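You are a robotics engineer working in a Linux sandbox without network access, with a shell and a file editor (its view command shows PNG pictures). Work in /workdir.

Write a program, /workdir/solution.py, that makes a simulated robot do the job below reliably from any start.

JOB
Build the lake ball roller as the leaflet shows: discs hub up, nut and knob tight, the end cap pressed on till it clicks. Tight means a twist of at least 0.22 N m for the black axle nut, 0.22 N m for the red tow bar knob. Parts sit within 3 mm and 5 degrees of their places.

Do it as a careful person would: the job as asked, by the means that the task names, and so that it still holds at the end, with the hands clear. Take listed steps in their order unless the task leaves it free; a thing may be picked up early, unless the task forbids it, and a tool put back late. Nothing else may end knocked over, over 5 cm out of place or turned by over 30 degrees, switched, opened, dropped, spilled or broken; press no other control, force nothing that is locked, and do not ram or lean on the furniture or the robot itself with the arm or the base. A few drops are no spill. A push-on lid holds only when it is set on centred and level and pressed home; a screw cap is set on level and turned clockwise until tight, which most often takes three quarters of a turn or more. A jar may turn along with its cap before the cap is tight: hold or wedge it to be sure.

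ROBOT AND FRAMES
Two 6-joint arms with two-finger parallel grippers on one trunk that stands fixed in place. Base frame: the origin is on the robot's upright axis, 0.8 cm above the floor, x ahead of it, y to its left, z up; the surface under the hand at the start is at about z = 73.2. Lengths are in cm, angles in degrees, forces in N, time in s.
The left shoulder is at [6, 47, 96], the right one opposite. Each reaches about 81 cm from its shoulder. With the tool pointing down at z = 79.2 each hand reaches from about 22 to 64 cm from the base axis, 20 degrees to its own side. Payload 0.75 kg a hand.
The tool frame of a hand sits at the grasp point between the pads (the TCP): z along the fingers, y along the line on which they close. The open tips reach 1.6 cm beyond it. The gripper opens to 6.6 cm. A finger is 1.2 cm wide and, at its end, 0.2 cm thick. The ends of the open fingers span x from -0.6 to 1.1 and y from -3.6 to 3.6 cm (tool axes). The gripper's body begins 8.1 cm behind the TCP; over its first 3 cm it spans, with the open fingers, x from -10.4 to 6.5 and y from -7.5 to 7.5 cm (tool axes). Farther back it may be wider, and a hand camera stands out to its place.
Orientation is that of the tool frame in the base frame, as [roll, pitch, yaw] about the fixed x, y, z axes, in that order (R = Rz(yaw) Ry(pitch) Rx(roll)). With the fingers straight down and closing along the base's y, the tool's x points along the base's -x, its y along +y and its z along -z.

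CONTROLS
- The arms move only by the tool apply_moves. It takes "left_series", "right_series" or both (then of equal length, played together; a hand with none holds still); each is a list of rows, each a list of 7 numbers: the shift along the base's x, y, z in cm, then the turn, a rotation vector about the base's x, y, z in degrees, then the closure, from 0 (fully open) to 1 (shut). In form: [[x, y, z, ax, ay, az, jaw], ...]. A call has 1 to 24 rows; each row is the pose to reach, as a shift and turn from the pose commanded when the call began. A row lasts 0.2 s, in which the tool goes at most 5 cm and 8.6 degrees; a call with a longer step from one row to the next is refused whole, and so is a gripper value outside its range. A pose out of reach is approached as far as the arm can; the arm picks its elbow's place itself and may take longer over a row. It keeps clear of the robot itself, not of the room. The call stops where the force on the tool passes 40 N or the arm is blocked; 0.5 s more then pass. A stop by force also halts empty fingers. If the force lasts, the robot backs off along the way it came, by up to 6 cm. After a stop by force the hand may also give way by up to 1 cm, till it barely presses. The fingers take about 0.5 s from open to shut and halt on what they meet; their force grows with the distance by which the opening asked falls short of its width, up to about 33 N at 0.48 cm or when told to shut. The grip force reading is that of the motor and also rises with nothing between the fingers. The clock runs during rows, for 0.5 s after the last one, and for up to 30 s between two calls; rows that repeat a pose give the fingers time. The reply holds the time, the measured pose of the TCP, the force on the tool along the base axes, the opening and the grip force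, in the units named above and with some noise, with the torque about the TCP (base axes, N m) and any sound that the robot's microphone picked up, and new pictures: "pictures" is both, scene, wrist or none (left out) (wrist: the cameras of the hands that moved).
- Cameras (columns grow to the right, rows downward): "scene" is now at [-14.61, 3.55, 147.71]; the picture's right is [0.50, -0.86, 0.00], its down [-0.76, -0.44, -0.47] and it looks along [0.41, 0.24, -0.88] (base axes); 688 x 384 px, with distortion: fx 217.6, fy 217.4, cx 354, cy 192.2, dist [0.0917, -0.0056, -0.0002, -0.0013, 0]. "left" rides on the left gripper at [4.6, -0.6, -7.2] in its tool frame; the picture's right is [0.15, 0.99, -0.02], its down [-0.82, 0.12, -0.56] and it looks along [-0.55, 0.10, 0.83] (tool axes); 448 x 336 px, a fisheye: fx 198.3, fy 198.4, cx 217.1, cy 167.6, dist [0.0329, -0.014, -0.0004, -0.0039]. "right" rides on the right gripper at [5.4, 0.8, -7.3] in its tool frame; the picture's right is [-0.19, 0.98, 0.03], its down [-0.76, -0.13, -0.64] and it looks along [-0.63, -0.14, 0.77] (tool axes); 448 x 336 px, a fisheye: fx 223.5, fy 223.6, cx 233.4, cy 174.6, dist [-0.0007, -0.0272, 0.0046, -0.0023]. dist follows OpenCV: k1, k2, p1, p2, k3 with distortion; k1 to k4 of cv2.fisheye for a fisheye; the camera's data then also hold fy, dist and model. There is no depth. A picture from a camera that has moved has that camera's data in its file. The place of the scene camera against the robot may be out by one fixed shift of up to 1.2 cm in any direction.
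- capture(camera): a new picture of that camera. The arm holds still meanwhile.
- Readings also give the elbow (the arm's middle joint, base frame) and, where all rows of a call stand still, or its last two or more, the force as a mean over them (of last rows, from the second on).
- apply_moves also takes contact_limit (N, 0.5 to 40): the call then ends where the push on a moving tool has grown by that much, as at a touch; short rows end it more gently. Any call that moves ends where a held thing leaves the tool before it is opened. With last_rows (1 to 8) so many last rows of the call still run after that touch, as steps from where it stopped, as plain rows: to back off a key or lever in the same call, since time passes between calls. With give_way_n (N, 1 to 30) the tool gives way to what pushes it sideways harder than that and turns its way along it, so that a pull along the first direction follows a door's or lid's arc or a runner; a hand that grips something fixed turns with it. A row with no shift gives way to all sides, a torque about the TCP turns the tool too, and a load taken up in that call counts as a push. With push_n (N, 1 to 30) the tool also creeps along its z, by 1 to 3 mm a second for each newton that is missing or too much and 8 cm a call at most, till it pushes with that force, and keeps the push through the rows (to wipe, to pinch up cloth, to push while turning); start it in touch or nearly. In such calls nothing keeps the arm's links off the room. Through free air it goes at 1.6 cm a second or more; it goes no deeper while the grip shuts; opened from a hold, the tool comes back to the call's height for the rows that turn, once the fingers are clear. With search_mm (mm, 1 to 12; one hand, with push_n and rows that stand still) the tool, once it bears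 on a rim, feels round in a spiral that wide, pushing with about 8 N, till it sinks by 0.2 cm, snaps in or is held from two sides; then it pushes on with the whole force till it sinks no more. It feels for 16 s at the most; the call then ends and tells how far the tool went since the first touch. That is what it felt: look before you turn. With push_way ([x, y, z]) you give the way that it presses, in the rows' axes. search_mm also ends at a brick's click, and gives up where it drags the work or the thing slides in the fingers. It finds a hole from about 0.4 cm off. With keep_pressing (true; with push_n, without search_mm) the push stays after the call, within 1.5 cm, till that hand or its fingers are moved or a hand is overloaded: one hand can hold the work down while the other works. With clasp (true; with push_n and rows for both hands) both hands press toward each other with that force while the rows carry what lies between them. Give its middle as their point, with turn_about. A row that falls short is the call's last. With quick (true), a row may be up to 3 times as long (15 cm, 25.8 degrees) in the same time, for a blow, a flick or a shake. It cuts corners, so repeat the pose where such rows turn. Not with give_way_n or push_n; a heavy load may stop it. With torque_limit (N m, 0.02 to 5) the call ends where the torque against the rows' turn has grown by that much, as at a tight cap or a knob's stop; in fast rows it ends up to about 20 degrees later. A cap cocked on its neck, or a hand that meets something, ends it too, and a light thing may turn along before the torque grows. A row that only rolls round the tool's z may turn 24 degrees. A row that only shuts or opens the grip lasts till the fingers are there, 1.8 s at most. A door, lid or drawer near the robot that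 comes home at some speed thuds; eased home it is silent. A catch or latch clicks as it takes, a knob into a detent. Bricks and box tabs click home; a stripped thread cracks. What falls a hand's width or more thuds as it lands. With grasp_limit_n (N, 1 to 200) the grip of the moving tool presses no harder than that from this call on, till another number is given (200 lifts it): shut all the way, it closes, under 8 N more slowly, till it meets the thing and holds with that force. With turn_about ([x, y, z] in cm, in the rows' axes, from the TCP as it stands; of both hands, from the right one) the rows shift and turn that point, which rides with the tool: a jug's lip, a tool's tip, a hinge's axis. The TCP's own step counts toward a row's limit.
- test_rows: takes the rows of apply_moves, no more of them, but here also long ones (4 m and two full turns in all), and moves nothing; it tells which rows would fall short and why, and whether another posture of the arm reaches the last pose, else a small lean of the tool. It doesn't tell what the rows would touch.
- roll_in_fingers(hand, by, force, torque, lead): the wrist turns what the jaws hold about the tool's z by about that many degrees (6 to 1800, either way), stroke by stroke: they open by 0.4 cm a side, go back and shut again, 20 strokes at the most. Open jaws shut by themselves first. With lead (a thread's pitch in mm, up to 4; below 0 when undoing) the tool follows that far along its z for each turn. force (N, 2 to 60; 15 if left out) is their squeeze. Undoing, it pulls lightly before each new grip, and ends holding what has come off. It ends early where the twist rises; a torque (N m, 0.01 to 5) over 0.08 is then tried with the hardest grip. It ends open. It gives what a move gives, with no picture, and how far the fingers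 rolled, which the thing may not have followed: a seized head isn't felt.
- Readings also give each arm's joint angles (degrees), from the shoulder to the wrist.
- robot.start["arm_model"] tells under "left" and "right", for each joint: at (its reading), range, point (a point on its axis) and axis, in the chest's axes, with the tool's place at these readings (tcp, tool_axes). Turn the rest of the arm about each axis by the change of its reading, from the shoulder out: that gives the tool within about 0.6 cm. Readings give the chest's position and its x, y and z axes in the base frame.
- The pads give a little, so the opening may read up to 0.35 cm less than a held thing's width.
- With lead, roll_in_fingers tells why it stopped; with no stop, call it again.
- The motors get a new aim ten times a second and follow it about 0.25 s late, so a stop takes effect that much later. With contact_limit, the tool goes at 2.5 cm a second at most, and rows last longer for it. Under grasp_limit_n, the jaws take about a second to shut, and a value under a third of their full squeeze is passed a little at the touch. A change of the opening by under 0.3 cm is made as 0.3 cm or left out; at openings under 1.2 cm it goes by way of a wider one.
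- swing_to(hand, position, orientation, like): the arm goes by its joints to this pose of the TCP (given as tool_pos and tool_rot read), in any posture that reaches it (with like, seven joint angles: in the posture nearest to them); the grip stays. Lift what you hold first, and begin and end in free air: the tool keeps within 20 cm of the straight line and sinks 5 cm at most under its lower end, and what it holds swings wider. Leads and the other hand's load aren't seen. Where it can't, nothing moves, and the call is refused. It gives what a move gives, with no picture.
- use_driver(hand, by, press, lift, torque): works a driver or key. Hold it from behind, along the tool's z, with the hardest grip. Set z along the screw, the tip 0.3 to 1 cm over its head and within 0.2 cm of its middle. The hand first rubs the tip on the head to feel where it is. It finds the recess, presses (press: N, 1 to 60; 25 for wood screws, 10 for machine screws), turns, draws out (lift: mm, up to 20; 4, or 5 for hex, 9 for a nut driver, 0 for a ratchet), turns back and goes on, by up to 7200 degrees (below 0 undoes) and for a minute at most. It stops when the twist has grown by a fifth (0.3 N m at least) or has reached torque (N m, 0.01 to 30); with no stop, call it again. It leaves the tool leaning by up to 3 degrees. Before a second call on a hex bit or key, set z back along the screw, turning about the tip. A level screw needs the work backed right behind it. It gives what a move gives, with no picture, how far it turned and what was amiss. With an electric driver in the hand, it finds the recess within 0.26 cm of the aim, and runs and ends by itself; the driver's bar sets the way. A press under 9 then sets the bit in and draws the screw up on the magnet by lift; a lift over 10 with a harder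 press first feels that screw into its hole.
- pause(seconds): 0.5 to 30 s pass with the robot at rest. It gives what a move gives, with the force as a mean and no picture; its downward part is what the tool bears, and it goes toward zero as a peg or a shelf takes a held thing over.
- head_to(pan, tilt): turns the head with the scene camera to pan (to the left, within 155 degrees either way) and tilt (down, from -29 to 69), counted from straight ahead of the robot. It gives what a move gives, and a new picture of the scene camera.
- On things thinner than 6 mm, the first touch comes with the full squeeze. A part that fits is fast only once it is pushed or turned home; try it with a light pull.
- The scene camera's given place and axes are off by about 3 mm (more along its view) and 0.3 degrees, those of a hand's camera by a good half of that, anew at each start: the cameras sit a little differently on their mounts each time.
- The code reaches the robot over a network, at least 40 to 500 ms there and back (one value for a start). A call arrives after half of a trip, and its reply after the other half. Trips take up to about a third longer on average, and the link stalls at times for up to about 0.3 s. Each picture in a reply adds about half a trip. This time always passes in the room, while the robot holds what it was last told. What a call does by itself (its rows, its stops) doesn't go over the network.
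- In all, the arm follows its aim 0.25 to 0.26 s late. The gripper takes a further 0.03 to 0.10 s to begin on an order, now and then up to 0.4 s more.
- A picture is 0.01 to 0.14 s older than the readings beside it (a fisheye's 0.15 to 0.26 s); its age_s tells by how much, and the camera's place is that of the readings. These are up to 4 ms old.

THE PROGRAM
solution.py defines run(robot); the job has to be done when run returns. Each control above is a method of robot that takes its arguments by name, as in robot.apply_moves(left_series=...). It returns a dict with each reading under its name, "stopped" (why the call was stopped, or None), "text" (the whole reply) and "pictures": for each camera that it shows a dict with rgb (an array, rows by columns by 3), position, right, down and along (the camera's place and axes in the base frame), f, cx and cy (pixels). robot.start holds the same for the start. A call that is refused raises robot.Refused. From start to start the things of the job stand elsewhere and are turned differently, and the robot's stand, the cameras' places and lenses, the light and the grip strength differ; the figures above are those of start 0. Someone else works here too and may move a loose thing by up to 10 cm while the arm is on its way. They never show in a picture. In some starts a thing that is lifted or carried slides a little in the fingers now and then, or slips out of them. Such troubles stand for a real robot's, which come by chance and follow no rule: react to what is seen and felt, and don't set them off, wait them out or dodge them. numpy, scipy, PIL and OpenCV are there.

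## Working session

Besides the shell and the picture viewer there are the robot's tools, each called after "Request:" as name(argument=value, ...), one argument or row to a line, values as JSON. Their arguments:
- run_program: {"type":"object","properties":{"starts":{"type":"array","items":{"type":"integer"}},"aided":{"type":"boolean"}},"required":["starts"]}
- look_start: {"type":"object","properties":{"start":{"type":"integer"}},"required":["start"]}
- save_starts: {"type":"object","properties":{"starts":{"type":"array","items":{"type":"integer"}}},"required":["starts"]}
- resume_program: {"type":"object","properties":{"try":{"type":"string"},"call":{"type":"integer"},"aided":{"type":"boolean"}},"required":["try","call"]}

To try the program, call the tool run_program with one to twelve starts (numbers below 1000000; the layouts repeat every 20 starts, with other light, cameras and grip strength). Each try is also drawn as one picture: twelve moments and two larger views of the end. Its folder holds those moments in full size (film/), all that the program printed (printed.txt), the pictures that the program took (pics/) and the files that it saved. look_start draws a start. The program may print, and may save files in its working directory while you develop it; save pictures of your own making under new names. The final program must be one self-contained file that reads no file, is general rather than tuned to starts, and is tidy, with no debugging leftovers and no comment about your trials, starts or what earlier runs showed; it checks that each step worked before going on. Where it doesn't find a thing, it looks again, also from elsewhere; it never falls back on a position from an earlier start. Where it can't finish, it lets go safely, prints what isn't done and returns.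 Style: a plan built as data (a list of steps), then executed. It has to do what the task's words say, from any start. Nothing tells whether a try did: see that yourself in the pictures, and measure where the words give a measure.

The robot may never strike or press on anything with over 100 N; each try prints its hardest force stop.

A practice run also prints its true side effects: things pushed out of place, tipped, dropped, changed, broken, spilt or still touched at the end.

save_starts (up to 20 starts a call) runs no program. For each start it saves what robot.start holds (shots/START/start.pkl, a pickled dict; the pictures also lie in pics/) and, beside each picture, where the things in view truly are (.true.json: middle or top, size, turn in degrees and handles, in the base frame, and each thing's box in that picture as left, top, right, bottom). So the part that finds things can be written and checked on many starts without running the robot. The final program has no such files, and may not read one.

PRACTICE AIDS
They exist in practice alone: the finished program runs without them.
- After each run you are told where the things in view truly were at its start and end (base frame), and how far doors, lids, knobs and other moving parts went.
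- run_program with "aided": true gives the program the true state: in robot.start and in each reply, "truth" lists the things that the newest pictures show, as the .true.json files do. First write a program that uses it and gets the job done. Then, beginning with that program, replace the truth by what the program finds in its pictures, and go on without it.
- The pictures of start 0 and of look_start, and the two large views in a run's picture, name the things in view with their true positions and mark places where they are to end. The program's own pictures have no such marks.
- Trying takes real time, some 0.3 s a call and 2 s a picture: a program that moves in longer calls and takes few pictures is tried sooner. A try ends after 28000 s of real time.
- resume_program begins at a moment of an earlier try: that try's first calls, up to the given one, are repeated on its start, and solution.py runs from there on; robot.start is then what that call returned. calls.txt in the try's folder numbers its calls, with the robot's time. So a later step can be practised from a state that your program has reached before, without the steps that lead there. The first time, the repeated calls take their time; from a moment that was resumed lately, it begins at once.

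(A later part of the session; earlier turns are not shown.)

```bash
cd /workdir && cat src/f_bench.py
```

```text
# ---------------------------------------------------------------------------------------------
# The bench: looking round, picking up and putting down
# ---------------------------------------------------------------------------------------------

SHOULDER = 22.5                 # height at which the rods narrow to their threaded tips
BAR_TOP = SHOULDER + BAR.height
CAP_DEPTH = 0.85                # how far the tip goes into the cap
THREAD, PITCH = 0.75, 0.125     # way of a nut from the start of its thread to its seat, and in one turn
DETOUR = 130                    # cost of a grasp that only serves to put the part elsewhere
# Cost of each lean of a grasp; at the first, the hand's camera looks down along the part.
LEANS = {35: 0, 40: 25, 28: 35, 43.5: 50, 48: 60, 20: 80,
         10: 140, 0: 145, -15: 155, -30: 165, -40: 175, -50: 190, -58: 240}
PARKED = {'left': pose_of([18, 62, 112], leaning(220, 0)), 'right': pose_of([20, -52, 112], leaning(180, 0))}
OUTLOOKS = {                    # x, y, azimuth and lean of the survey's pictures
    'right': [(42, -26, 180, 0), (36, -8, 100, 25), (42, -30, 0, 30), (38, -18, -50, 20)],
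    'left': [(42, 58, 180, 0), (42, 14, 180, 0), (34, 2, -100, 20), (42, 28, -55, 30), (44, 50, -30, 30),
             (40, 64, 60, 30), (42, 36, 30, 30), (38, 14, 0, 25)],
}
ROBOT = [post((-10, 0), 0, 83.8, 0, 56.4, 140), post((-10, 0), 0, 92, 0, 48, 130)]


@dataclass(eq=False)
class Rod:
    """One of the frame's two upright rods."""
    name: str
    along: float                # its place on the frame
    top: float
    stack: list = field(default_factory=list)       # its parts, each with the height of its foot
    offset: np.ndarray = field(default_factory=lambda: np.zeros(3))
    sighted: bool = False
    flats: float = 0.0          # azimuth at which the fingers take its nut
    pad: np.ndarray = None      # point of the tool that is on its axis while turning or pressing
    turns: float = 0.0

    @property
    def level(self):
        """Height of the stack's top."""
        return self.stack[-1][1] + self.stack[-1][0].height if self.stack else 0.8


@dataclass
class Load:
    """A part in the fingers."""
    kind: Kind
    pose: np.ndarray            # in the tool's frame
    width: float                # of the fingers on it
    home: tuple = None          # place, height of the stand and azimuth at which it was taken
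    bank: float = 0.0           # sideways tilt at which it is carried, to reach farther

    @classmethod
    def usual(cls, kind, lean):
        return cls(kind, np.linalg.inv(grasp_pose(kind, np.zeros(3), 0, lean)), kind.span)

    @classmethod
    def between_pads(cls, kind, pose, width):
        """The pads set a part's axis square to the line on which they close."""
        axis, top = pose[:3, 2], carry(pose, kind.height * UP)
        return cls(kind, turned(pose, np.cross(axis, axis * [1, 0, 1]) / DEG, top), width)

    @property
    def foot(self):
        return self.pose[:3, 3]

    @property
    def lean(self):
        """The tool's lean at which the part is upright."""
        return np.arctan2(self.pose[0, 2], -self.pose[2, 2]) / DEG

    @property
    def points(self):
        body = self.kind.body
        outline = lattice((-7.6, 7.6), (-2, 2), (0, 0.8)) if self.kind is BAR else body[::1 + len(body) // 40]
        return carry(self.pose, outline)

    def tipped(self, turn):
        """A fallen part as it will be when the hand's lean has changed by this turn."""
        kind, axes = self.kind.rises_to, leaning(0, self.lean + turn).T @ rot_z(180 * (turn < 0))
        return Load(kind, pose_of(carry(self.pose, self.kind.pivot * UP) - kind.pivot * axes[:, 2], axes), self.width)

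    def tool_at(self, foot, azimuth):
        axes = rot(self.bank * rot_z(azimuth)[:, 0]) @ leaning(azimuth, self.lean)
        return pose_of(foot - axes @ self.foot, axes)


@dataclass
class Grasp:
    """A way to take a thing from the table or to set it down."""
    cost: float = np.inf
    hand: Hand = None
    thing: Thing = None
    azimuth: float = 0.0
    lean: float = 0.0
    room: float = 0.0
    final: bool = False         # whether the part can be fitted, or a fallen one raised, as it is then held

    def __lt__(self, other):
        return self.cost < other.cost

    @property
    def skew(self):
        """Angle between the fingers and the flat sides of the part."""
        period = self.thing.kind.period
        return wrap(self.azimuth - self.thing.yaw, period) if period else 0.0

    @property
    def tipping(self):
        """The change of lean that raises a fallen part; 0 if the table leaves no room for it."""
        kind = self.thing.kind
        senses = (1, -1) if kind.ends_alike else [np.sign(np.cos((self.azimuth - self.thing.yaw) * DEG))]
        turns = [sense * min(kind.tilt, 90) for sense in senses]
        return next((turn for turn in turns if -50 <= self.lean + turn <= 41 and abs(self.skew) < 1), 0)


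def grasp_pose(kind, foot, azimuth, lean):
    """Tool pose at which the part's axis runs through the lowest corner of the pads."""
    axes, side = leaning(azimuth, lean), np.sign(lean)
    forward = side * np.interp(abs(lean), [0, 25], [-0.55, 0.15])
    height = max(kind.grip, min(kind.height - 0.7, 1.8)) if lean < -52 else kind.grip
    return pose_of(foot + height * UP + forward * rot_z(azimuth)[:, 0] - axes @ [0.45 - 0.55 * side, 0, 1.6], axes)


def opening(kind, room=1.0):
    return min(Hand.OPEN, kind.span + 1.2 + min(room, 1.0) + (kind is BAR))


def strain(q):
    """A cost for postures near the joints' ends, a stretched elbow or a straight wrist."""
    left = np.minimum(q - Arm.LOW, Arm.HIGH - q)
    return float(np.maximum(0, [20, 12, 28, 20, 24, 15] - left) @ [1, 1, 2, 1, 2, 1])


def cramp(room):
    """A cost for having little room."""
    return 60 / min(room, 3) ** 2 if room > 0.15 else np.inf


def blocks(kind, place, foot, yaw):
    if kind.period == 180:
        return [post(place, 0, foot + kind.height, yaw, *2 * abs(kind.body[:, :2]).max(0))]
    if kind in (ORANGE, GREEN):
        return [post(place, kind.radius, foot + 0.4), post(place, kind.span / 2, foot + kind.height)]
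    return [post(place, kind.radius, foot + kind.height)]


class Bench:
    """Both hands and all that is on the table."""

    def __init__(self, robot):
        self.robot = robot
        self.left, self.right = Hand(robot, 'left'), Hand(robot, 'right')
        self.map = Map([self.left.arm, self.right.arm])
        self.rods = {'axle': Rod('axle', 2.88, 26.6), 'tow bar': Rod('tow bar', 2.88 - ROD_SPAN, 24.8)}
        self.frame, self.walls, self.stands, self.ground = None, [], [], None
        self.upset = set()      # names of the parts that may have fallen over
        self.missed = []        # places and azimuths at which nothing was got hold of
        self.awkward = {}       # by kind and lean: the extra cost of fitting a part that is held so

    def on_rod(self, rod, height):
        return carry(self.frame, [rod.along, 0, 0]) * (1 - UP) + (self.map.table + height) * UP + rod.offset

    def seat(self, rod, kind, height):
        """Pose of a part on a rod; the side bar goes on both."""
        axle, tow = (self.on_rod(each, height) for each in self.rods.values())
        if kind is BAR:
            return pose_of((axle + tow) / 2, rot_z(heading(axle - tow)))
        return pose_of(self.on_rod(rod, height), rot_z(rod.flats))

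    def wanted(self, kind):
        """How many parts of a kind are neither fitted nor in a hand."""
        used = [part for rod in self.rods.values() for part, _ in rod.stack]
        used += [hand.load.kind for hand in (self.left, self.right) if hand.load]
        return max(kind.count - sum(part.name == kind.name for part in used), 0)

    def loose(self, *kinds):
        return [thing for kind in kinds or PARTS for thing in self.map.present(kind)[:self.wanted(kind)]]

    def thing_posts(self, thing):
        return blocks(thing.kind, thing.place, self.map.table + thing.rest, thing.yaw)

    def work_posts(self, skip=None):
        """The frame and what is on it. Of the rod to be skipped, only the wide and the low parts."""
        table, yaw = self.map.table, heading(self.frame[:, 0])
        posts = [post(self.frame[:, 3], 0, table + 1.6, yaw, 27, 3)]
        for rod in self.rods.values():
            if rod is not skip:
                posts.append(post(self.on_rod(rod, 0), 0.75, table + rod.top + 0.3))
            for kind, level in rod.stack:
                if rod is not skip or level < rod.level - 3 or kind.radius > 5:
                    posts += blocks(kind, self.seat(rod, kind, 0)[:, 3], table + level, yaw)
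        return posts

    def roller_posts(self):
        """The room that the finished roller takes."""
        axle, tow = (self.on_rod(rod, 0) for rod in self.rods.values())
        table = self.map.table
        return [post(axle, ORANGE.radius, table + 20),
                post((axle + tow) / 2, 0, table + 25, heading(axle - tow), *BAR_SIZE)]

    def posts(self, skip=None):
        if self.frame is None:
            return ROBOT + [post((60, 20), 0, self.map.table + 28, 0, 44, 110)]
        posts, loose = ROBOT + self.walls + self.work_posts(skip), self.loose()
        for thing in self.map.things:
            if thing.there and thing is not skip and (thing in loose or thing.credit > 0.8 and thing.kind is not CLAMP):
                posts += self.thing_posts(thing)
        return posts

    def go(self, hand, pose, **options):
        goal, load = hand.posture(pose), hand.load
        width, points = (load.width, load.points) if load else (hand.OPEN, ())
        hand.travel(goal, Space(hand.arm, self.posts() + self.stands, self.map.table, width, points), **options)

    def park(self, hand):
        if np.linalg.norm(hand.pose[:3, 3] - PARKED[hand.name][:3, 3]) > 4:
            self.go(hand, PARKED[hand.name])

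    def take_in(self, view):
        kinds = [kind for kind in KINDS + FALLEN if kind.name in self.upset or self.wanted(kind) and not kind.tilt]
        if view.looks_down:
            self.map.add(view, kinds, [] if self.frame is None else self.work_posts()[1:])
        else:
            view.sort_colours(self.map.table)
        return view

    def look(self, hand, pose):
        self.go(hand, pose, hold=2, picture=True)
        return self.take_in(hand.view())

    def view(self, hand):
        view = hand.view()
        view.sort_colours(self.map.table)
        return view

    def look_round(self, enough=lambda: False):
        """Pictures from the head and from both hands, all over the table or until there are enough."""
        for hand in (self.left, self.right):
            hand.jaw = 0
            self.park(hand)
        scene = self.take_in(View(self.robot.head_to(pan=18, tilt=52)['pictures']['scene']))
        for hand in (self.right, self.left):
            for x, y, azimuth, lean in OUTLOOKS[hand.name]:
                if not enough():
                    self.look(hand, pose_of([x, y, 110], leaning(azimuth, lean)))
            self.park(self.right)
        return scene

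    def survey(self):
        """Finds the frame, the parts and what else is in the way. The table reaches at least as far as the parts."""
        for hand in (self.left, self.right):
            hand.regain()
        scene = self.look_round()
        if self.map.frame() is None:
            raise Trouble('the frame is not found')
        self.frame = self.map.frame()
        self.map.place_view(scene)
        self.walls, self.stands = self.find_walls(scene), self.guess_stands()
        sure = [thing for thing in self.loose(*KINDS) if thing.credit > 1]
        feet = [ring(1.5 if t.kind is BAR else t.kind.radius, 0)[:, :2] + t.place for t in sure]
        self.ground = cv2.convexHull(np.vstack(feet).astype('f4'))

    def find_walls(self, scene):
        """The leaflet and the walls: wide, light areas that hide the table's wood behind the frame and the parts."""
        xs, ys = np.arange(self.frame[0, 3] + 9, 110), self.frame[1, 3] + np.arange(-16, 104)
        spots = np.stack(np.meshgrid(xs, ys, [self.map.table]), -1)[:, :, 0]
        hidden = scene.sample(~scene.wood & ~scene.colours['black'][-1], scene.project(spots)) > 0.5
        for thing in self.loose():
            hidden &= np.linalg.norm(spots[..., :2] - thing.place, axis=2) > thing.kind.radius + 1
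        hidden = cv2.morphologyEx(hidden.astype('u1'), cv2.MORPH_CLOSE, np.ones((3, 3)))
        hidden = cv2.morphologyEx(hidden, cv2.MORPH_OPEN, np.ones((15, 15)))
        bands = []
        for y, front in [(y, xs[row.argmax()]) for y, row in zip(ys, hidden) if row.any()]:
            if not bands or y - bands[-1][-1][1] > 1.5 or abs(front - bands[-1][0][0]) > 3:
                bands.append([])
            bands[-1].append((front, y))
        return [post((min(band)[0] + 20, np.mean(band, 0)[1]), 1.5, self.map.table + 29, 0, 38, len(band))
                for band in bands]

    def guess_stands(self):
        """Where the wooden stands under the side bar and the sleeves may be."""
        sleeves, table = [t.place for t in self.loose(SLEEVE)], self.map.table
        posts = [post(t.place, 2, table + BAR.rest, t.yaw, 7, 6) for t in self.loose(BAR)]
        if sleeves:
            posts.append(post(np.mean(sleeves, 0), 2, table + 3.2, heading(self.frame[:, 0]), 9, 4))
        return posts

    def grasps(self, hand, thing, posts, leans=LEANS):
        """Ways for a hand to take a thing, the best first."""
        kind, foot = thing.kind, self.map.pose(thing)[:3, 3]
        space = Space(hand.arm, posts, self.map.table, opening(kind, 0.3))
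        stands = [[*p[:-1], 1e3] for p in self.stands if not thing.rest]
        tried = [azimuth for place, azimuth in self.missed if gap(foot, place) < 1.5]
        options = [Grasp()]
        for lean in leans:
            least = LEANS.get(lean, 0)
            if kind.tilt or hand is self.right:
                least = 0.4 * least + DETOUR * (not kind.tilt)
            else:
                least += self.awkward.get((kind, lean), 0)
            for azimuth in thing.yaw + np.arange(0, 360, 6) if least + 20 < min(options).cost else ():
                grasp, tool = Grasp(least, hand, thing, azimuth, lean), grasp_pose(kind, foot, azimuth, lean)
                low = hand.arm.joints(tool) if abs(grasp.skew) < 25 else None
                high = None if low is None else hand.arm.joints(shifted(tool, 6 * UP))
                if high is None:
                    continue
                if abs(grasp.skew) > 1 or kind.tilt and not grasp.tipping:
                    grasp.cost = max(least, DETOUR) + 20 + 2 * abs(grasp.skew)
                grasp.final = grasp.cost < DETOUR
                if stands:
                    grasp.cost += 25 * max(0, 1 - distances(carry(tool, space.points[:24]), stands).min())
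                grasp.cost += max(strain(low), strain(high)) + 0.2 * effort(high, hand.q)
                grasp.cost += 150 * sum(abs(wrap(azimuth - each)) < 25 for each in tried)
                if grasp.cost < min(options).cost + 30:
                    grasp.room = min(space.clearance(q, True) for q in (low, (low + high) / 2, high))
                    grasp.cost += cramp(grasp.room)
                    options.append(grasp)
        return sorted(options)

    def best_grasp(self, thing, posts):
        best = self.grasps(self.left, thing, posts)[0]
        return best if best.cost < DETOUR else min(best, self.grasps(self.right, thing, posts)[0])

    def locate(self, grasp):
        """Looks at a thing from just above its grasp. Gives its pose and the azimuth for it, if it is as planned."""
        hand, thing, kind = grasp.hand, grasp.thing, grasp.thing.kind
        planned, skew = self.map.pose(thing), grasp.skew
        view = self.look(hand, shifted(grasp_pose(kind, planned[:3, 3], grasp.azimuth, grasp.lean), 6 * UP))
        reversed_ends = kind.tilt and not kind.ends_alike and abs(wrap(thing.yaw - heading(planned[:, 0]))) > 90
        if thing.kind is not kind or reversed_ends:
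            return None
        if kind.tilt and not view.looks_down:
            return planned, grasp.azimuth
        seen = view.inspect(kind, self.map.pose(thing), 1.3) if thing.there else None
        if seen is None and thing.there and thing.rest:
            thing.rest = 0
            seen = view.inspect(kind, self.map.pose(thing), 1.8)
        if seen is None:
            thing.there = False
            self.missed.append((thing.place, grasp.azimuth))
            self.upset.add(kind.name)
            self.take_in(hand.view())
            return None
        twist = wrap(heading(seen[:, 0]) + skew - grasp.azimuth, kind.period) if kind.period else 0
        if abs(twist) > 10 or gap(seen[:, 3], planned[:, 3]) > 0.8:
            self.map.move(thing, seen)
            return None
        return pose_of([*seen[:2, 3], self.map.table + thing.rest], seen[:3, :3]), grasp.azimuth + twist

    def close_on(self, grasp, pose, azimuth):
        """Goes down round a thing and shuts the fingers. Gives its pose between them, or None if it is not held."""
        hand, thing, kind = grasp.hand, grasp.thing, grasp.thing.kind
        in_sight = grasp.lean >= 0 and not kind.tilt
        beneath = 0.5 * (kind is BAR and thing.rest > 0)    # on its stand, the thin bar can be taken deeper
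        tool = grasp_pose(kind, pose[:3, 3] - beneath * UP, azimuth, grasp.lean)
        hand.way_out = shifted(tool, (6 + beneath) * UP)
        hand.slide(tool)
        miss = hand.miss(tool, FINGER_TIP)
        note('down', miss)
        if np.linalg.norm(miss) > 0.8:
            return None
        resting = np.clip(miss[2], 0, max(0.4 - kind.grip, beneath))    # the tips may be on the table or the stand
        if np.hypot(*miss[:2]) > 0.25 or abs(miss[2] - resting) > 0.2:
            hand.settle(shifted(tool, resting * UP), FINGER_TIP, 0.15)
        hand.grip(0, picture=in_sight)
        note('grip', hand.width)
        if not -0.6 < hand.width - kind.span < 0.3 + 0.05 * abs(grasp.skew):
            return None
        return self.view(hand).inspect(kind, pose, 0.9) if in_sight else pose

    def pick(self, grasp):
        """Takes a thing from the table, if it is still to be had there."""
        hand, thing, kind = grasp.hand, grasp.thing, grasp.thing.kind
        tipping, width = grasp.tipping, opening(kind, grasp.room)
        note('pick', hand.name, kind.name, thing.place, np.array([grasp.cost, grasp.azimuth, grasp.lean, grasp.room, grasp.skew, kind.tilt, tipping]))
        hand.jaw = 1 - width / hand.OPEN
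        found = self.locate(grasp)
        if not found:
            return
        pose, azimuth = found
        self.missed.append((pose[:2, 3], azimuth))
        taken = self.close_on(grasp, pose, azimuth)
        if taken is None:
            hand.grip(width)
            hand.withdraw(hold=2, picture=True)
            self.upset.add(kind.name)
            thing.there = self.take_in(hand.view()).inspect(thing.kind, self.map.pose(thing), 1.3) is not None
            return
        self.missed.pop()
        thing.there, load = False, Load.between_pads(kind, np.linalg.inv(hand.pose) @ taken, hand.width)
        hand.load = replace(load.tipped(tipping) if tipping else load, home=(pose[:2, 3], thing.rest, azimuth))
        hand.withdraw()

    def regard(self, hand):
        """Measures anew how the part sits in the fingers. Returns how far it has moved, infinite if it is not seen."""
        view, load, kind = self.view(hand), hand.load, hand.load.kind
        long = kind is BAR
        rises, pitches = np.arange(0, kind.grip - kind.height, -0.4), range(-15, 16, 3) if long else [0]
        starts = [hand.pose @ load.pose @ pose_of(rise * UP, rot_y(pitch)) for rise, pitch in product(rises, pitches)]
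        pose = view.seek_face(kind.face, starts, 0.6)
        pose, support = view.fit_face(kind.face, pose, 0.5, 3 * bool(kind.period), 5 * long)
        pose = np.linalg.inv(hand.pose) @ pose
        note('regard', (np.linalg.inv(load.pose) @ pose)[:3, 3], support, hand.width - load.width)
        if support < 0.5:
            return np.inf
        shift, top = (pose - load.pose)[:3, 3], carry(pose, kind.height * UP)
        ahead, lever = shift @ np.cross([0, 1, 0], pose[:3, 2]), (top - FINGER_TIP) @ pose[:3, 2] - 0.6
        pivoted = kind is SLEEVE and lever > 2 and abs(ahead) > 0.06
        load.pose = turned(pose, [0, np.arctan(ahead / lever) / DEG * pivoted, 0], top)
        return np.linalg.norm(shift)

    def free_spot(self, hand):
        """How to set the load down where the left hand can always take it, or else where it came from."""
        load, (place, rest, azimuth) = hand.load, hand.load.home
        options = [Grasp(2000, hand, Thing(load.kind, place, azimuth, rest), azimuth)]
        posts, later = self.posts(), self.posts() + self.roller_posts()
        spots = np.array([[x, y, self.map.table] for x in np.arange(24, 66, 1.5) for y in np.arange(-22, 80, 1.5)
                          if cv2.pointPolygonTest(self.ground, (x, y), True) > min(load.kind.radius, 2.5) + 0.5])
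        room = distances(spots, [[*p[:-1], 1e3] for p in later + self.stands]).min(1) - load.kind.radius
        reach = np.array([np.hypot(*(spots - each.arm.shoulder)[:, :2].T) for each in (self.left, hand)])
        shelter = np.minimum(distances(spots, self.roller_posts() + ROBOT).min(1), 12)
        rank = np.maximum(reach.max(0), 58) - np.minimum(reach.min(0), 30) - 3 * np.minimum(room, 5) - shelter
        rank[room < 1.2] = np.inf
        while len(options) < 25 and np.isfinite(rank.min()) and min(options).cost > 60 + DETOUR * (hand is self.right):
            spot = spots[rank.argmin()]
            rank[np.linalg.norm(spots - spot, axis=1) < 2.5] = np.inf
            thing = Thing(load.kind, spot[:2], heading(spot - self.left.arm.shoulder) + 30, 0)
            grasp = self.grasps(hand, thing, posts, [load.lean])[0]
            if grasp.cost < np.inf:
                grasp.thing.yaw = heading((load.tool_at(spot, grasp.azimuth) @ load.pose)[:, 0])
                again = self.grasps(self.left, grasp.thing, later, list(LEANS)[:5])[0]
                grasp.cost += again.cost + 500 * (not again.final)
            options.append(grasp)
        return min(options)

    def put_down(self, hand):
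        hand.load.bank = 0
        load, grasp = hand.load, self.free_spot(hand)
        spot = self.map.pose(grasp.thing)[:3, 3]
        in_sight = load.lean > 0 and not load.kind.tilt
        self.go(hand, load.tool_at(spot + 5 * UP, grasp.azimuth), picture=in_sight)
        if in_sight:
            self.regard(hand)
        hand.way_out = load.tool_at(spot + 6 * UP, grasp.azimuth)
        spot[2] += max(self.map.table - carry(load.tool_at(spot, grasp.azimuth), FINGER_TIP)[2], 0)
        hand.slide(load.tool_at(spot - 0.1 * UP, grasp.azimuth), 1.5, learn=False)
        for _ in range(3):
            above = carry(hand.pose, load.foot)[2] - spot[2]
            if above > 0.1:
                hand.sink(shifted(hand.pose, -min(above + 0.05, 0.4) * UP), 0.4)
        placed = hand.pose @ load.pose
        note('put', spot, placed[:3, 3], np.array([grasp.cost, grasp.azimuth, grasp.room]))
        hand.release(opening(load.kind, grasp.room))
        self.map.move(grasp.thing, placed)
        hand.withdraw()

    def choose(self, things):
        """The best grasp of one of these things or, where there is none, of the neighbour that may be in the way."""
        best = min(self.best_grasp(thing, self.posts(thing)) for thing in things)
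        if best.cost > 600:
            fixed = ROBOT + self.walls + self.work_posts()
            free = min(self.best_grasp(thing, fixed) for thing in things)
            if free.cost > best.cost - 200 or free.cost == np.inf:
                return best
            tool = grasp_pose(free.thing.kind, self.map.pose(free.thing)[:3, 3], free.azimuth, free.lean)
            points = carry(tool, hand_points(opening(free.thing.kind)))
            neighbour = min((t for t in self.loose() if t is not free.thing), default=free.thing,
                            key=lambda thing: distances(points, self.thing_posts(thing)).min())
            return min(best, self.best_grasp(neighbour, self.posts(neighbour)))
        return best

    def shift(self, grasp):
        """Moves a thing to a better place."""
        if grasp.hand is self.right:
            self.park(self.left)
        self.pick(grasp)
        if grasp.hand.load:
            self.put_down(grasp.hand)
        self.park(self.right)

    def make_room(self):
        """Moves parts away from where the growing roller would bar the way to them."""
        fixed = ROBOT + self.walls + self.work_posts()

        def hemmed(thing):
            later = self.best_grasp(thing, fixed + self.roller_posts()).cost
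            return later > DETOUR and later > self.best_grasp(thing, fixed).cost + 60

        known = {}
        for _ in range(12):
            known.update({thing: hemmed(thing) for thing in self.loose() if thing not in known})
            things = [thing for thing in self.loose() if known[thing]]
            grasp = self.choose(things) if things else Grasp()
            if grasp.cost == np.inf:
                return
            self.shift(grasp)

    def fetch(self, kind):
        """Gets a part of this kind into the left hand."""
        for _ in range(10):
            if not self.loose(kind):
                self.upset.add(kind.name)
                self.look_round(lambda: any(thing.credit > 1.5 and thing.nearest < 50 for thing in self.loose(kind)))
            if not self.loose(kind):
                raise Trouble(f'no {kind.name} is found')
            grasp = self.choose(self.loose(kind))
            if grasp.cost == np.inf:
                for thing in self.loose(kind):
                    thing.there = False
                raise Trouble(f'the {kind.name} is out of reach')
            if grasp.final and grasp.thing.kind is kind:
                self.pick(grasp)
            else:
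                self.shift(grasp)
            if self.left.load:
                return self.left.load
        raise Trouble(f'the {kind.name} cannot be picked up')
```

```bash
cd /workdir && cat src/f_job.py src/g_plan.py
```

```text
# ---------------------------------------------------------------------------------------------
# Fitting the parts
# ---------------------------------------------------------------------------------------------

SEARCH = np.vstack([np.zeros((3, 3)), ring(0.8, 0, 3), -ring(0.8, 0, 3), ring(1.4, 0, 6), ring(2.3, 0, 9)])


def hover(kind):
    """Height over a rod's tip at which a part arrives."""
    return 2.5 + 0.3 * kind.grip


class Job(Bench):
    """The actions of which the plan is made."""

    TRIES = 6

    def __init__(self, robot):
        super().__init__(robot)
        self.placed = None      # the rod on which the part of the present step already is
        self.done = 0  # DEV

    def approach(self, load, rod, depths):
        """The easiest way down a rod for a load: its cost, azimuth, bank and the lowest of these heights reached."""
        arm, options = self.left.arm, [(np.inf, 0, 0, 0)]
        space = Space(arm, self.posts(rod), self.map.table, opening(load.kind))
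        seat = self.seat(rod, load.kind, 0)
        for turn, bank in product((0, 180), range(-8, 9, 2)) if load.kind is BAR else product(range(0, 360, 10), [0]):
            azimuth, banked, worst = heading(seat[:, 0]) + turn, replace(load, bank=bank), 0
            cost = 0.2 * abs(wrap(azimuth - heading(seat[:3, 3] - arm.shoulder) - 30)) + 25 * abs(bank)
            for height in (rod.top + hover(load.kind), rod.top + 1, *depths):
                q = arm.joints(banked.tool_at(seat[:3, 3] + height * UP, azimuth), 3)
                if q is None:
                    break
                worst = max(worst, 2 * strain(q) + cramp(max(space.clearance(q), 0.2)))
                if height < rod.top:
                    options.append((cost + worst + 12 * height, azimuth, bank, height))
        return min(options)

    def sight_tip(self, view, rod, reach):
        """Corrects the place of a rod by a picture of its tip, or of the nut on it."""
        guess = self.on_rod(rod, rod.top)
        if rod.stack and rod.stack[-1][0] in (NUT, KNOB):
            nut = view.inspect(rod.stack[-1][0], self.seat(rod, *rod.stack[-1]), 2 * reach)
            seen = None if nut is None else nut[:3, 3]
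        else:
            seen = view.seek_tip(guess, reach)
        if seen is not None:
            rod.offset = rod.offset + (seen - guess) * (1 - UP)
            rod.sighted = True

    def bring(self, kind, rod, depths):
        """Fetches a part and holds it just over a rod's tip. Returns the azimuth and the height to go down to."""
        hand, rods = self.left, self.rods.values() if kind is BAR else [rod]

        def over(rise):
            return self.seat(rod, kind, rod.top + rise)[:3, 3]

        ways = {lean: self.approach(Load.usual(kind, lean - 2), rod, depths) for lean in LEANS if LEANS[lean] < DETOUR}
        best = min(ways, key=lambda lean: ways[lean][0] + LEANS[lean])
        least, azimuth, bank, _ = ways[best]
        if np.isinf(least):
            raise Trouble(f'the {rod.name} is out of reach')
        self.awkward = {(kind, lean): np.clip(way[0] - least, 0, DETOUR) for lean, way in ways.items()}
        if not rod.sighted or rod.level > SHOULDER - 1:
            usual, hand.jaw = replace(Load.usual(kind, best), bank=bank), 0
            self.go(hand, usual.tool_at(over(1.2 - kind.grip), azimuth), hold=2, picture=True)
            view = self.view(hand)
            for each in rods:
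                self.sight_tip(view, each, 0.3 if each.stack else 0.7)
        load = self.fetch(kind)
        cost, azimuth, load.bank, lowest = self.approach(load, rod, depths)
        note('approach', np.array([cost - 12 * depths[-1], azimuth, load.bank, lowest, load.lean]))
        if cost > least + 600:
            raise Trouble(f'the {kind.name} does not get to the {rod.name} as it is held')
        self.go(hand, load.tool_at(over(hover(kind)), azimuth), picture=True)
        self.check_hold()
        if kind is BAR:
            held = load.tool_at(over(0), azimuth) @ load.pose
            azimuth += wrap(heading(self.seat(rod, kind, 0)[:, 0]) - heading(held[:, 0]), 180)
        hand.slide(load.tool_at(over(0.5), azimuth), 0.8)
        hand.way_out = load.tool_at(over(2.5), azimuth)
        return azimuth, lowest

    def holding_at(self, rod, height, azimuth, aside=0):
        load = self.left.load
        return load.tool_at(self.seat(rod, load.kind, height)[:3, 3] + aside, azimuth)

    def check_hold(self):
        """Parts that are pressed on need a better hold than those that slide home."""
        kind = self.left.load.kind
        if self.regard(self.left) > (0.35 if kind in (NUT, KNOB, CAP) else 0.8):
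            raise Trouble(f'the {kind.name} has shifted in the fingers')

    def held_back(self, pose, pace=0.4):
        """Goes down to a pose. Returns by how much the load stays above it, counting the side bar's tipping."""
        hand, load = self.left, self.left.load
        hand.sink(pose, pace, picture=load.kind is BAR)
        if load.kind is BAR:
            self.check_hold()
        note('held', hand.miss(pose, load.foot), (pose @ load.pose)[2, 0] / DEG, ft(hand)[:3])
        return hand.miss(pose, load.foot)[2] + abs((pose @ load.pose)[2, 0]) * ROD_SPAN / 2

    def work_past(self, rod, azimuth, ledge, play):
        """Brings the load past a ledge on which it may catch, feeling round for the way."""
        hand, load = self.left, self.left.load
        for attempt, aside in enumerate(SEARCH * play):
            above, below = (self.holding_at(rod, ledge + rise, azimuth, aside) for rise in (0.35, -0.6))
            if attempt or np.hypot(*hand.miss(above, load.foot)[:2]) > 0.5 * play:
                hand.settle(above, load.foot, max(0.45 * play, 0.06), 1.5 if ledge == rod.top else 0.7)
            short = self.held_back(below)
            if 0.17 < short < 0.42:
                short = self.held_back(shifted(below, -0.3 * UP)) - 0.12
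            note('past', ledge, attempt, short)
            if short < 0.3:
                return
            hand.slide(above, 0.5, learn=False, picture=True)
            self.check_hold()
        raise Trouble(f'the {load.kind.name} does not go on')

    def lower(self, pose, pace=0.4):
        if self.held_back(pose, pace) > 0.7 and self.held_back(pose, pace) > 0.9:
            raise Trouble(f'the {self.left.load.kind.name} jams')

    def enter(self, rod, level):
        rod.stack.append((self.left.load.kind, level))
        self.placed = rod

    def strike_off(self):
        if self.placed:
            self.placed.stack.pop()
        self.placed = None

    def let_go(self, rod):
        """Leaves the load on the rod and takes the hand up and off."""
        hand, kind = self.left, self.left.load.kind
        hand.way_out = shifted(hand.way_out, -(0.5 + kind.grip) * UP)
        hand.release(opening(kind))
        hand.withdraw(hold=2, picture=True)
        if kind not in (BAR, CAP):
            self.sight_tip(self.view(hand), rod, 0.3)

    def check(self, rod):
        """Looks whether the topmost part sits where it belongs; if it lies on the table, it is fitted anew."""
        hand, (kind, level) = self.left, rod.stack[-1]
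        seat, tip = self.seat(rod, kind, level), self.on_rod(rod, 31.5)
        back = np.interp(level + kind.height, [14, 27], [9.5, 5])
        for azimuth in heading(tip - hand.arm.shoulder) + np.array([30, 75, -30]):
            poses = [pose_of(tip - back * rot_z(azimuth)[:, 0], leaning(azimuth, lean)) for lean in (25, 35, 10)]
            for pose in [pose for pose in poses if hand.arm.joints(pose) is not None][:1]:
                hand.jaw = 0
                self.go(hand, pose, hold=2, picture=True)
                view = self.view(hand)
                if view.inspect(kind, seat, 0.6) is not None if kind is BAR else view.shows(kind, seat):
                    return
        self.upset.add(kind.name)
        self.look_round()
        if sum(thing.credit > 1.5 for thing in self.map.present(kind)) > self.wanted(kind):
            self.strike_off()
        raise Trouble(f'the {kind.name} is not seen in its place')

    def thread(self, kind, rod):
        """Guides a part over a rod's tip and shoulder, as far down as the hand can go, and lets it slide home."""
        hand = self.left
        if not self.placed:
            depths = np.maximum(rod.top - kind.grip - np.array([4.5, 5.5, 6.5, 7.5]), rod.level)
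            azimuth, lowest = self.bring(kind, rod, np.minimum(depths, max(SHOULDER - 1.5, rod.level)))
            self.work_past(rod, azimuth, rod.top, 0.3)
            self.enter(rod, rod.level)
            hand.sink(self.holding_at(rod, SHOULDER + 0.5, azimuth), 0.6, picture=True)
            self.regard(hand)
            if SHOULDER + 0.5 + kind.height < rod.top:
                self.sight_tip(self.view(hand), rod, 0.3)
            self.work_past(rod, azimuth, SHOULDER, 0.14)
            self.lower(self.holding_at(rod, lowest, azimuth), 1.0)
            self.let_go(rod)
        self.check(rod)

    def bridge(self, kind, rod):
        """Lays the side bar over the taller rod, then sways it about that one until it is over the other too."""
        hand, other = self.left, min(each.top for each in self.rods.values())
        if not self.placed:
            azimuth, _ = self.bring(kind, rod, [SHOULDER])
            self.work_past(rod, azimuth, rod.top, 0.13)
            self.enter(rod, SHOULDER)
            for sway in (1.2, 0.6, 1.8, 1.2, 2.5):
                self.lower(self.holding_at(rod, other + 0.3, azimuth))
                poses = [turned(self.holding_at(rod, other + 0.3 - share, azimuth),
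                                sway * np.sin(6 * np.pi * share) * UP, self.on_rod(rod, 0))
                         for share in np.linspace(0, 1, 37)]
                hand.follow([hand.posture(pose) for pose in poses], keep=True, learn=False, contact_limit=20)
                if self.held_back(shifted(poses[-1], -0.2 * UP)) < 0.5:
                    break
            self.lower(self.holding_at(rod, SHOULDER - 0.1, azimuth), 0.6)
            self.let_go(rod)
        self.check(rod)

    def screw_on(self, kind, rod):
        """Sets a nut or knob level on its thread and turns it tight."""
        hand, start = self.left, BAR_TOP + THREAD
        if not self.placed:
            azimuth, _ = self.bring(kind, rod, [start])
            self.work_past(rod, azimuth, rod.top, 0.1)
            self.lower(self.holding_at(rod, start - 0.3, azimuth))
            rod.flats, rod.pad, rod.turns = hand.azimuth, np.array([0.3, hand.load.foot[1], 1.0]), 0.0
            self.enter(rod, start)
            self.let_go(rod)
        self.check(rod)
        self.tighten(rod)
        self.check(rod)

    def stroke(self, rod, pose_at):
        """The easiest way to turn a nut, as the lean and the azimuths from which and to which the hand turns."""
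        arm, options = self.left.arm, []
        space = Space(arm, self.posts(rod), self.map.table, 4.8)
        for lean in (-8, -15, -22, -29, -36, -43):
            costs = []
            for azimuth in range(0, 360, 20):
                postures = [arm.joints(shifted(pose_at(azimuth, lean), rise * UP)) for rise in (0, 4)]
                if any(q is None for q in postures) or abs(postures[0][5]) > 150:
                    costs.append(np.inf)
                else:
                    q = postures[0]
                    costs.append(strain(q) + 2 * max(0, 72 - q[2]) + 10 / np.clip(space.clearance(q), 0.01, 1))
            for first, sweep in product(range(18), (60, 120, 180)):
                cost = np.roll(costs, -first)[:1 + sweep // 20].max() - lean + 6000 / sweep
                options.append((cost, lean, 20 * first + sweep, 20 * first))
        cost, lean, start, end = min(options)
        note('stroke', np.array(min(options)))
        if np.isinf(cost):
            raise Trouble(f'the hand cannot turn at the {rod.name}')
        return lean, start, end

    def tighten(self, rod):
        """Turns a nut or knob down, stroke by stroke, until it has resisted well beyond the twist asked for."""
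        hand, kind, firm = self.left, rod.stack[-1][0], 0

        def pose_at(azimuth, lean):
            return pose_of(self.on_rod(rod, rod.stack[-1][1] + 1.5), leaning(azimuth, lean)) @ pose_of(-rod.pad)

        def turn(a, b, step, **options):
            azimuths = np.linspace(a, b, 2 + int(abs(a - b) / step))[1:]
            return hand.follow([hand.posture(pose_at(azimuth, lean)) for azimuth in azimuths], **options)

        lean, start, end = self.stroke(rod, pose_at)
        begin, hand.jaw = start - (start - rod.flats) % 60, 1 - 4.8 / hand.OPEN
        self.go(hand, shifted(pose_at(begin, lean), 4 * UP))
        hand.way_out = hand.pose
        hand.slide(pose_at(begin, lean), 1.0)
        while firm < 4:
            hand.grip(0)
            if abs(hand.width - kind.span) > 0.6 or rod.turns > 3 * THREAD / PITCH:
                raise Trouble(f'the {kind.name} does not get tight')
            azimuth, wary = begin, firm > 0
            while firm < 4 and azimuth > end + 2:
                target = max(azimuth - 5, end) if wary else end
                stopped = turn(azimuth, target, 6, learn=False, hold=2, **({} if wary else {'torque_limit': 0.3}))
                azimuth = target + wrap(hand.azimuth - target) if stopped and not wary else target
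                if not stopped:
                    firm = (firm + 1 + (hand.twist > 0.55)) * (hand.twist > 0.3)
                wary = bool(stopped) or firm > 0
                note('turn', rod.turns, hand.width, azimuth - start, hand.twist, firm, ft(hand), hand.miss(pose_at(azimuth, lean), rod.pad))
            rod.turns, begin = rod.turns + (begin - azimuth) / 360, start
            rod.stack[-1] = kind, BAR_TOP + max(THREAD - PITCH * rod.turns, 0) * (firm < 4)
            rod.flats, hand.way_out = hand.azimuth, shifted(pose_at(azimuth, lean), 4 * UP)
            hand.grip(4.8)
            if firm < 4:
                turn(azimuth, start, 8)
                hand.way_out = shifted(pose_at(start, lean), 4 * UP)
        hand.withdraw()
        if rod.turns * PITCH < THREAD - 0.3:
            raise Trouble(f'the {kind.name} has seized before it is down')

    def press_on(self, kind, rod):
        """Sets a cap on a rod's tip and presses it home."""
        hand, level = self.left, rod.top - CAP_DEPTH
        if not self.placed:
            azimuth, _ = self.bring(kind, rod, [level])
            hand.heard = ''
            self.work_past(rod, azimuth, rod.top, 0.1)
            self.lower(self.holding_at(rod, level, azimuth))
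            rod.pad = FINGER_TIP + hand.load.foot * [0, 1, 0]
            self.enter(rod, level)
            self.let_go(rod)
        self.check(rod)
        if not hand.clicked:
            self.press(rod)
            self.check(rod)

    def press(self, rod):
        """Presses on a cap with the shut fingers, harder step by step, until it is heard to take."""
        hand, (kind, level) = self.left, rod.stack[-1]
        azimuth, hand.jaw = self.approach(Load.usual(kind, 30), rod, [level])[1], 1
        middle = self.on_rod(rod, level + kind.height) - 0.35 * rot_z(azimuth)[:, 0]    # leaning tips bear ahead
        for aside in 0.3 * SEARCH[2:6]:
            touch = pose_of(middle + aside, leaning(azimuth, 30)) @ pose_of(-rod.pad)
            self.go(hand, shifted(touch, 3 * UP))
            hand.way_out = hand.pose
            hand.settle(shifted(touch, UP), rod.pad, 0.1)
            for rise in np.arange(0.8, -3.0, -0.2):
                stopped = hand.slide(shifted(touch, rise * UP), 0.4, shifted(touch, (rise + 0.2) * UP), learn=False)
                note('press', rise, hand.miss(touch, rod.pad), ft(hand), hand.heard)
                if stopped or hand.clicked:
                    break
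            hand.follow([hand.q], learn=False)
            hand.withdraw()
            if hand.clicked:
                return
        raise Trouble(f'the {kind.name} does not click')

    def free_hands(self):
        """Takes both hands out of where they are and puts down what they hold."""
        for hand in (self.left, self.right):
            if hand.jaw == 1 and not hand.load:
                hand.grip(hand.width + 1.8)
            hand.withdraw()
            if hand.lost:
                kind, hand.lost = hand.lost, None
                self.upset.add(kind.name)
                hand.grip(opening(kind), hold=8, picture=True)
                self.take_in(hand.view())
            if hand.load:
                self.strike_off()
                self.put_down(hand)
        self.park(self.right)

    def stand_clear(self):
        self.park(self.left)

    def attempt(self, step):
        """Tries a step several times. Returns what stood in its way at last, or None."""
        arguments = (step.kind, self.rods[step.rod]) if step.kind else ()
        self.placed = obstacle = None
        for _ in range(self.TRIES):
            try:
                if obstacle:
                    self.free_hands()
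                step.action(self, *arguments)
                return None
            except (Trouble, self.robot.Refused) as trouble:
                obstacle = str(trouble)
                note('TROUBLE', obstacle)
                print(f'{step}: {obstacle}')
                for rod in self.rods.values():
                    rod.sighted = False
        return obstacle

    def carry_out(self, plan):
        for index, step in enumerate(plan):
            if index < self.done: continue  # DEV
            self.done = index; checkpoint(self, str(step))  # DEV
            obstacle = self.attempt(step)
            if obstacle:
                self.attempt(Step(Job.free_hands))
                self.attempt(Step(Job.stand_clear))
                print(f'Stopped because {obstacle}. Not done:', '; '.join(map(str, plan[index:-1][:2])))
                return
        checkpoint(self, 'end')  # DEV
        print('The roller is built.')


# ---------------------------------------------------------------------------------------------
# The leaflet's steps
# ---------------------------------------------------------------------------------------------

@dataclass(frozen=True)
class Step:
    action: Callable
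    kind: Kind = None
    rod: str = None

    def __str__(self):
        name = self.action.__name__.replace('_', ' ')
        return f'{name} {self.kind.name} ({self.rod})' if self.kind else name


AXLE_STACK = (BUSH, ORANGE, SPACER, GREEN, SPACER, GREEN, SPACER, GREEN, SPACER, ORANGE, BUSH)
TOW_BAR_STACK = (SLEEVE, BOBBIN, SLEEVE)
PLAN = [
    Step(Job.survey),
    Step(Job.make_room),
    *[Step(Job.thread, kind, 'axle') for kind in AXLE_STACK],
    *[Step(Job.thread, kind, 'tow bar') for kind in TOW_BAR_STACK],
    Step(Job.bridge, BAR, 'axle'),
    Step(Job.screw_on, NUT, 'axle'),
    Step(Job.screw_on, KNOB, 'tow bar'),
    Step(Job.press_on, CAP, 'axle'),
    Step(Job.stand_clear),
]


def run(robot):
    Job(robot).carry_out(PLAN)
```

```bash
cd /workdir
cat dev.py lv.py nt.sh t_pic.py; sh nt.sh 039_start139 | tail -50
```

```text
import glob,pickle,sys,time,re,json
for f in sorted(glob.glob('/workdir/src/[a-g]_*.py')): exec(compile(open(f).read(),f,'exec'))
from lv import getlog,pics,reading,sheet
np.set_printoptions(precision=2,suppress=True,linewidth=220)
def mkarms(): return {'left':Arm('left',[6,47,96]),'right':Arm('right',[6,-47,96])}
def rpose(r,h): return pose_of(r[h+'_tool_pos'],Rotation.from_euler('xyz',r[h+'_tool_rot'],degrees=True).as_matrix())
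def mkview(L,i,c,arms):
    p=L[i]['r']['pictures'][c]
    if c=='scene': return View(p)
    return View(p,arms[c],arms[c].read_joints(rpose(reading(L,i),c)))
def truth(run,s,which='start'):
    T={}
    for c in ('scene','left','right'):
        for t in json.load(open(f'/workdir/shots/{s%20}/pics/000_{c}.true.json'))['things']: T[tuple(t['centre'])]=t
    return list(T.values())
def draw(v,items,s=2,box=None):
    im=cv2.resize(v.rgb,None,fx=s,fy=s,interpolation=cv2.INTER_CUBIC)
    for pts,col in items:
        for u in v.project(pts): cv2.circle(im,tuple(np.int32((u+.5)*s-.5)),0 if s<3 else 1,col,-1)
    return im
def survey(run,s):
    L=getlog(run,s); arms=mkarms(); M=Map(list(arms.values()))
    for i,c,p in pics(L):
        if i==0 or L[i]['tag']=='shape': continue
        v=mkview(L,i,c,arms); v.shown=M.add(v); v.i=i
    return M,arms,L
def note(*a): print(*[np.round(x,2) if isinstance(x,(np.ndarray,float)) else x for x in a])
_src=open('/workdir/logwrap.py').read(); exec(_src[_src.index('def restore'):])
class Fake:
    def __init__(s,start): s.start=start
def fakejob(run,s,call):
    L=getlog(run,s); d=pickle.load(open(f'/workdir/runs/{run:03d}_start{s}/state_{call:03d}.pkl','rb'))
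    return restore(Fake(L[0]['r']),d),L
def quiet(): globals()['note']=lambda *a: None
def layouts():
    out={}
    for run in (22,23):
        for d in sorted(glob.glob(f'/workdir/runs/{run:03d}_start*')):
            s=int(d.split('start')[1]); out[s%20]=(run,s,int(sorted(glob.glob(d+'/state_*'))[1][-7:-4]))
    return dict(sorted(out.items()))
def lightjob(run,s,call):
    L=pickle.load(open(f'/workdir/runs/{run:03d}_start{s}/log00.pkl','rb')); job=restore(Fake(L[0]['r']),pickle.load(open(f'/workdir/runs/{run:03d}_start{s}/state_{call:03d}.pkl','rb')))
    i=[i for i,c,p in pics(L) if c=='scene'][1]; v=mkview(L,i,'scene',None); job.map.place_view(v); v.sort_colours(job.map.table)
    job.look_round=lambda *a: v; job.survey(); return job
def pngjob(d,state):
    st=pickle.load(open(f'/workdir/runs/{d}/state_{state:03d}.pkl','rb')); start=pickle.load(open('/workdir/shots/0/start.pkl','rb'))
    return restore(Fake(start),st)
def pngview(job,d,name):
    p=json.load(open(f'/workdir/runs/{d}/pics/{name}.json')); p['rgb']=cv2.imread(f'/workdir/runs/{d}/pics/{name}.png')[...,::-1].copy(); c=name.split('_')[1]
    if c=='scene': return View(p)
    arm=getattr(job,c).arm; mount=[v for v in job.map.views if v.arm is arm][0].mount
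    return View(p,arm,arm.read_joints(View(p).given@np.linalg.inv(mount)))
import pickle,glob,cv2,numpy as np,sys
def getlog(run,st="*"):
    d=glob.glob(f'/workdir/runs/{int(run):03d}_start{st}')[0]
    return [e for f in sorted(glob.glob(d+'/log*.pkl')) for e in pickle.load(open(f,'rb'))]
def pics(L): return [(i,c,p) for i,e in enumerate(L) for c,p in (e['r'].get('pictures') or {}).items()]
def sheet(ims,name,cols=3,s=1.4,labels=None):
    H=max(i.shape[0] for i in ims);W=max(i.shape[1] for i in ims);o=[]
    for k,i in enumerate(ims):
        z=np.zeros((H,W,3),np.uint8); z[:i.shape[0],:i.shape[1]]=i
        z=cv2.resize(z,None,fx=s,fy=s,interpolation=cv2.INTER_CUBIC)
        if labels is not None: cv2.putText(z,str(labels[k]),(4,16),0,0.55,(255,0,255),2)
        o.append(z)
    while len(o)%cols: o.append(o[0]*0)
    cv2.imwrite(f'/workdir/view/{name}.png',np.vstack([np.hstack(o[i:i+cols]) for i in range(0,len(o),cols)])[:,:,::-1])
def reading(L,i):
    while 'left_tool_pos' not in L[i]['r']: i-=1
    return L[i]['r']
# nt.sh RUN_DIR [grep pattern]: compact notes
grep -v '^ ' /workdir/runs/$1/notes.txt | sed '/settle/s/\] \[.*//' | grep -v 'settle [12]' | grep -E "${2:-.}" | tr -s ' ' | cut -c1-${3:-130}
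# t_pic.py RUN START CALL... : the pictures at or just before these calls
import sys,os
from lv import *
import numpy as np, cv2
ims=[]
args=sys.argv[1:]
groups=' '.join(args).split('+')
for g in groups:
    run,s,*calls=map(int,g.split()); L=getlog(run,s); P=pics(L)
    for c in calls:
        i,cam,p=[x for x in P if x[0]<=c][-1]
        im=cv2.resize(np.array(p['rgb']),(448,336)); cv2.putText(im,f'{s}:{i}',(4,16),0,0.55,(255,255,0),2); ims.append(im)
n=min(3,len(ims)); ims+=[ims[0]*0]*(-len(ims)%n)
if os.path.exists('view/a.png'): os.remove('view/a.png')
cv2.imwrite('view/a.png',np.vstack([np.hstack(ims[i:i+n]) for i in range(0,len(ims),n)])[...,::-1])
207 held [-0.08 -0.02 0.18] 0.00 [ 1.4 -1.4 4. ]
209 tip [0. 0.02 0. ] 0.9272143
210 shows black spacer 0.83 1.00
210 ===== thread green disc (axle)
210 pick left green disc [37.24 64.63] [ 17.9 114. 35. 5.49 0. 0. 0. ]
212 inspect green disc [37.22 64.67 73.36] 1.00
213 down [0.18 0.23 0.47]
214 settle 0 [0.26 0.12 0.47
217 settle 3 [-0.09 -0.11 0.44
218 grip 2.88
218 inspect green disc [37.55 64.67 73.37] 0.94
219 approach [ 7.35 0. 0. 18.5 35.52]
221 regard [-0. 0.01 0. ] 0.93 0.00
223 held [-0.08 0.09 -0.61] -0.00 [ 1. -2.1 3.4]
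223 past 26.60 0 -0.61
224 regard [-0.01 0.01 -0. ] 0.89 0.00
224 tip [-0.02 0. 0. ] 0.9999378
225 settle 0 [ 0.02 -0.14 -0.31
227 held [0.29 0.14 0.61] -0.00 [ 2.2 -1.5 9.9]
227 past 22.50 0 0.61
228 regard [ 0.03 0.01 -0.02] 0.84 0.00
229 settle 0 [ 0.04 0.07 -0.27
232 held [-0.01 -0.07 -0.1 ] -0.00 [ 1.9 -1.3 3.5]
232 past 22.50 1 -0.10
233 held [ 0.05 -0.07 0.27] -0.00 [ 0.8 -1.4 4.3]
235 tip [0.04 0.02 0. ] 0.90598226
236 shows green disc 0.92 1.00
236 ===== thread black spacer (axle)
236 TROUBLE the black spacer is out of reach
237 tip [ 0.04 -0.02 0. ] 0.93950915
258 TROUBLE the black spacer is out of reach
259 tip [-0.06 0. 0. ] 0.93699944
280 TROUBLE the black spacer is out of reach
281 tip [0. 0. 0.] 0.95225173
284 pick right grey sleeve [ 63.52 -19.03] [271.04 324. 48. 0.98 0. 0. 0. ]
286 inspect grey sleeve [ 63.68 -19.02 74.41] 0.97
287 down [0.09 0.32 0.13]
288 settle 0 [0.27 0.16 0.49
291 grip 1.78
291 inspect grey sleeve [ 63.65 -19.01 74.47] 1.00
295 regard [-0.01 -0. -0.01] 0.99 0.00
296 put [37.5 -1. 73.41] [37.66 -0.99 73.48] [179.65 135.27 2.65]
300 pick right black spacer [ 66.76 -22.44] [374.01 168.37 -58. 0.87 12. 90. 0. ]
303 down [-0.21 -0.03 -0.07]
304 grip 1.46
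326 TROUBLE the black spacer is out of reach
327 tip [-0.02 0. 0. ] 0.96609473
348 TROUBLE the black spacer is out of reach
349 tip [-0.02 0. 0. ] 0.91756153
370 TROUBLE the black spacer is out of reach
```

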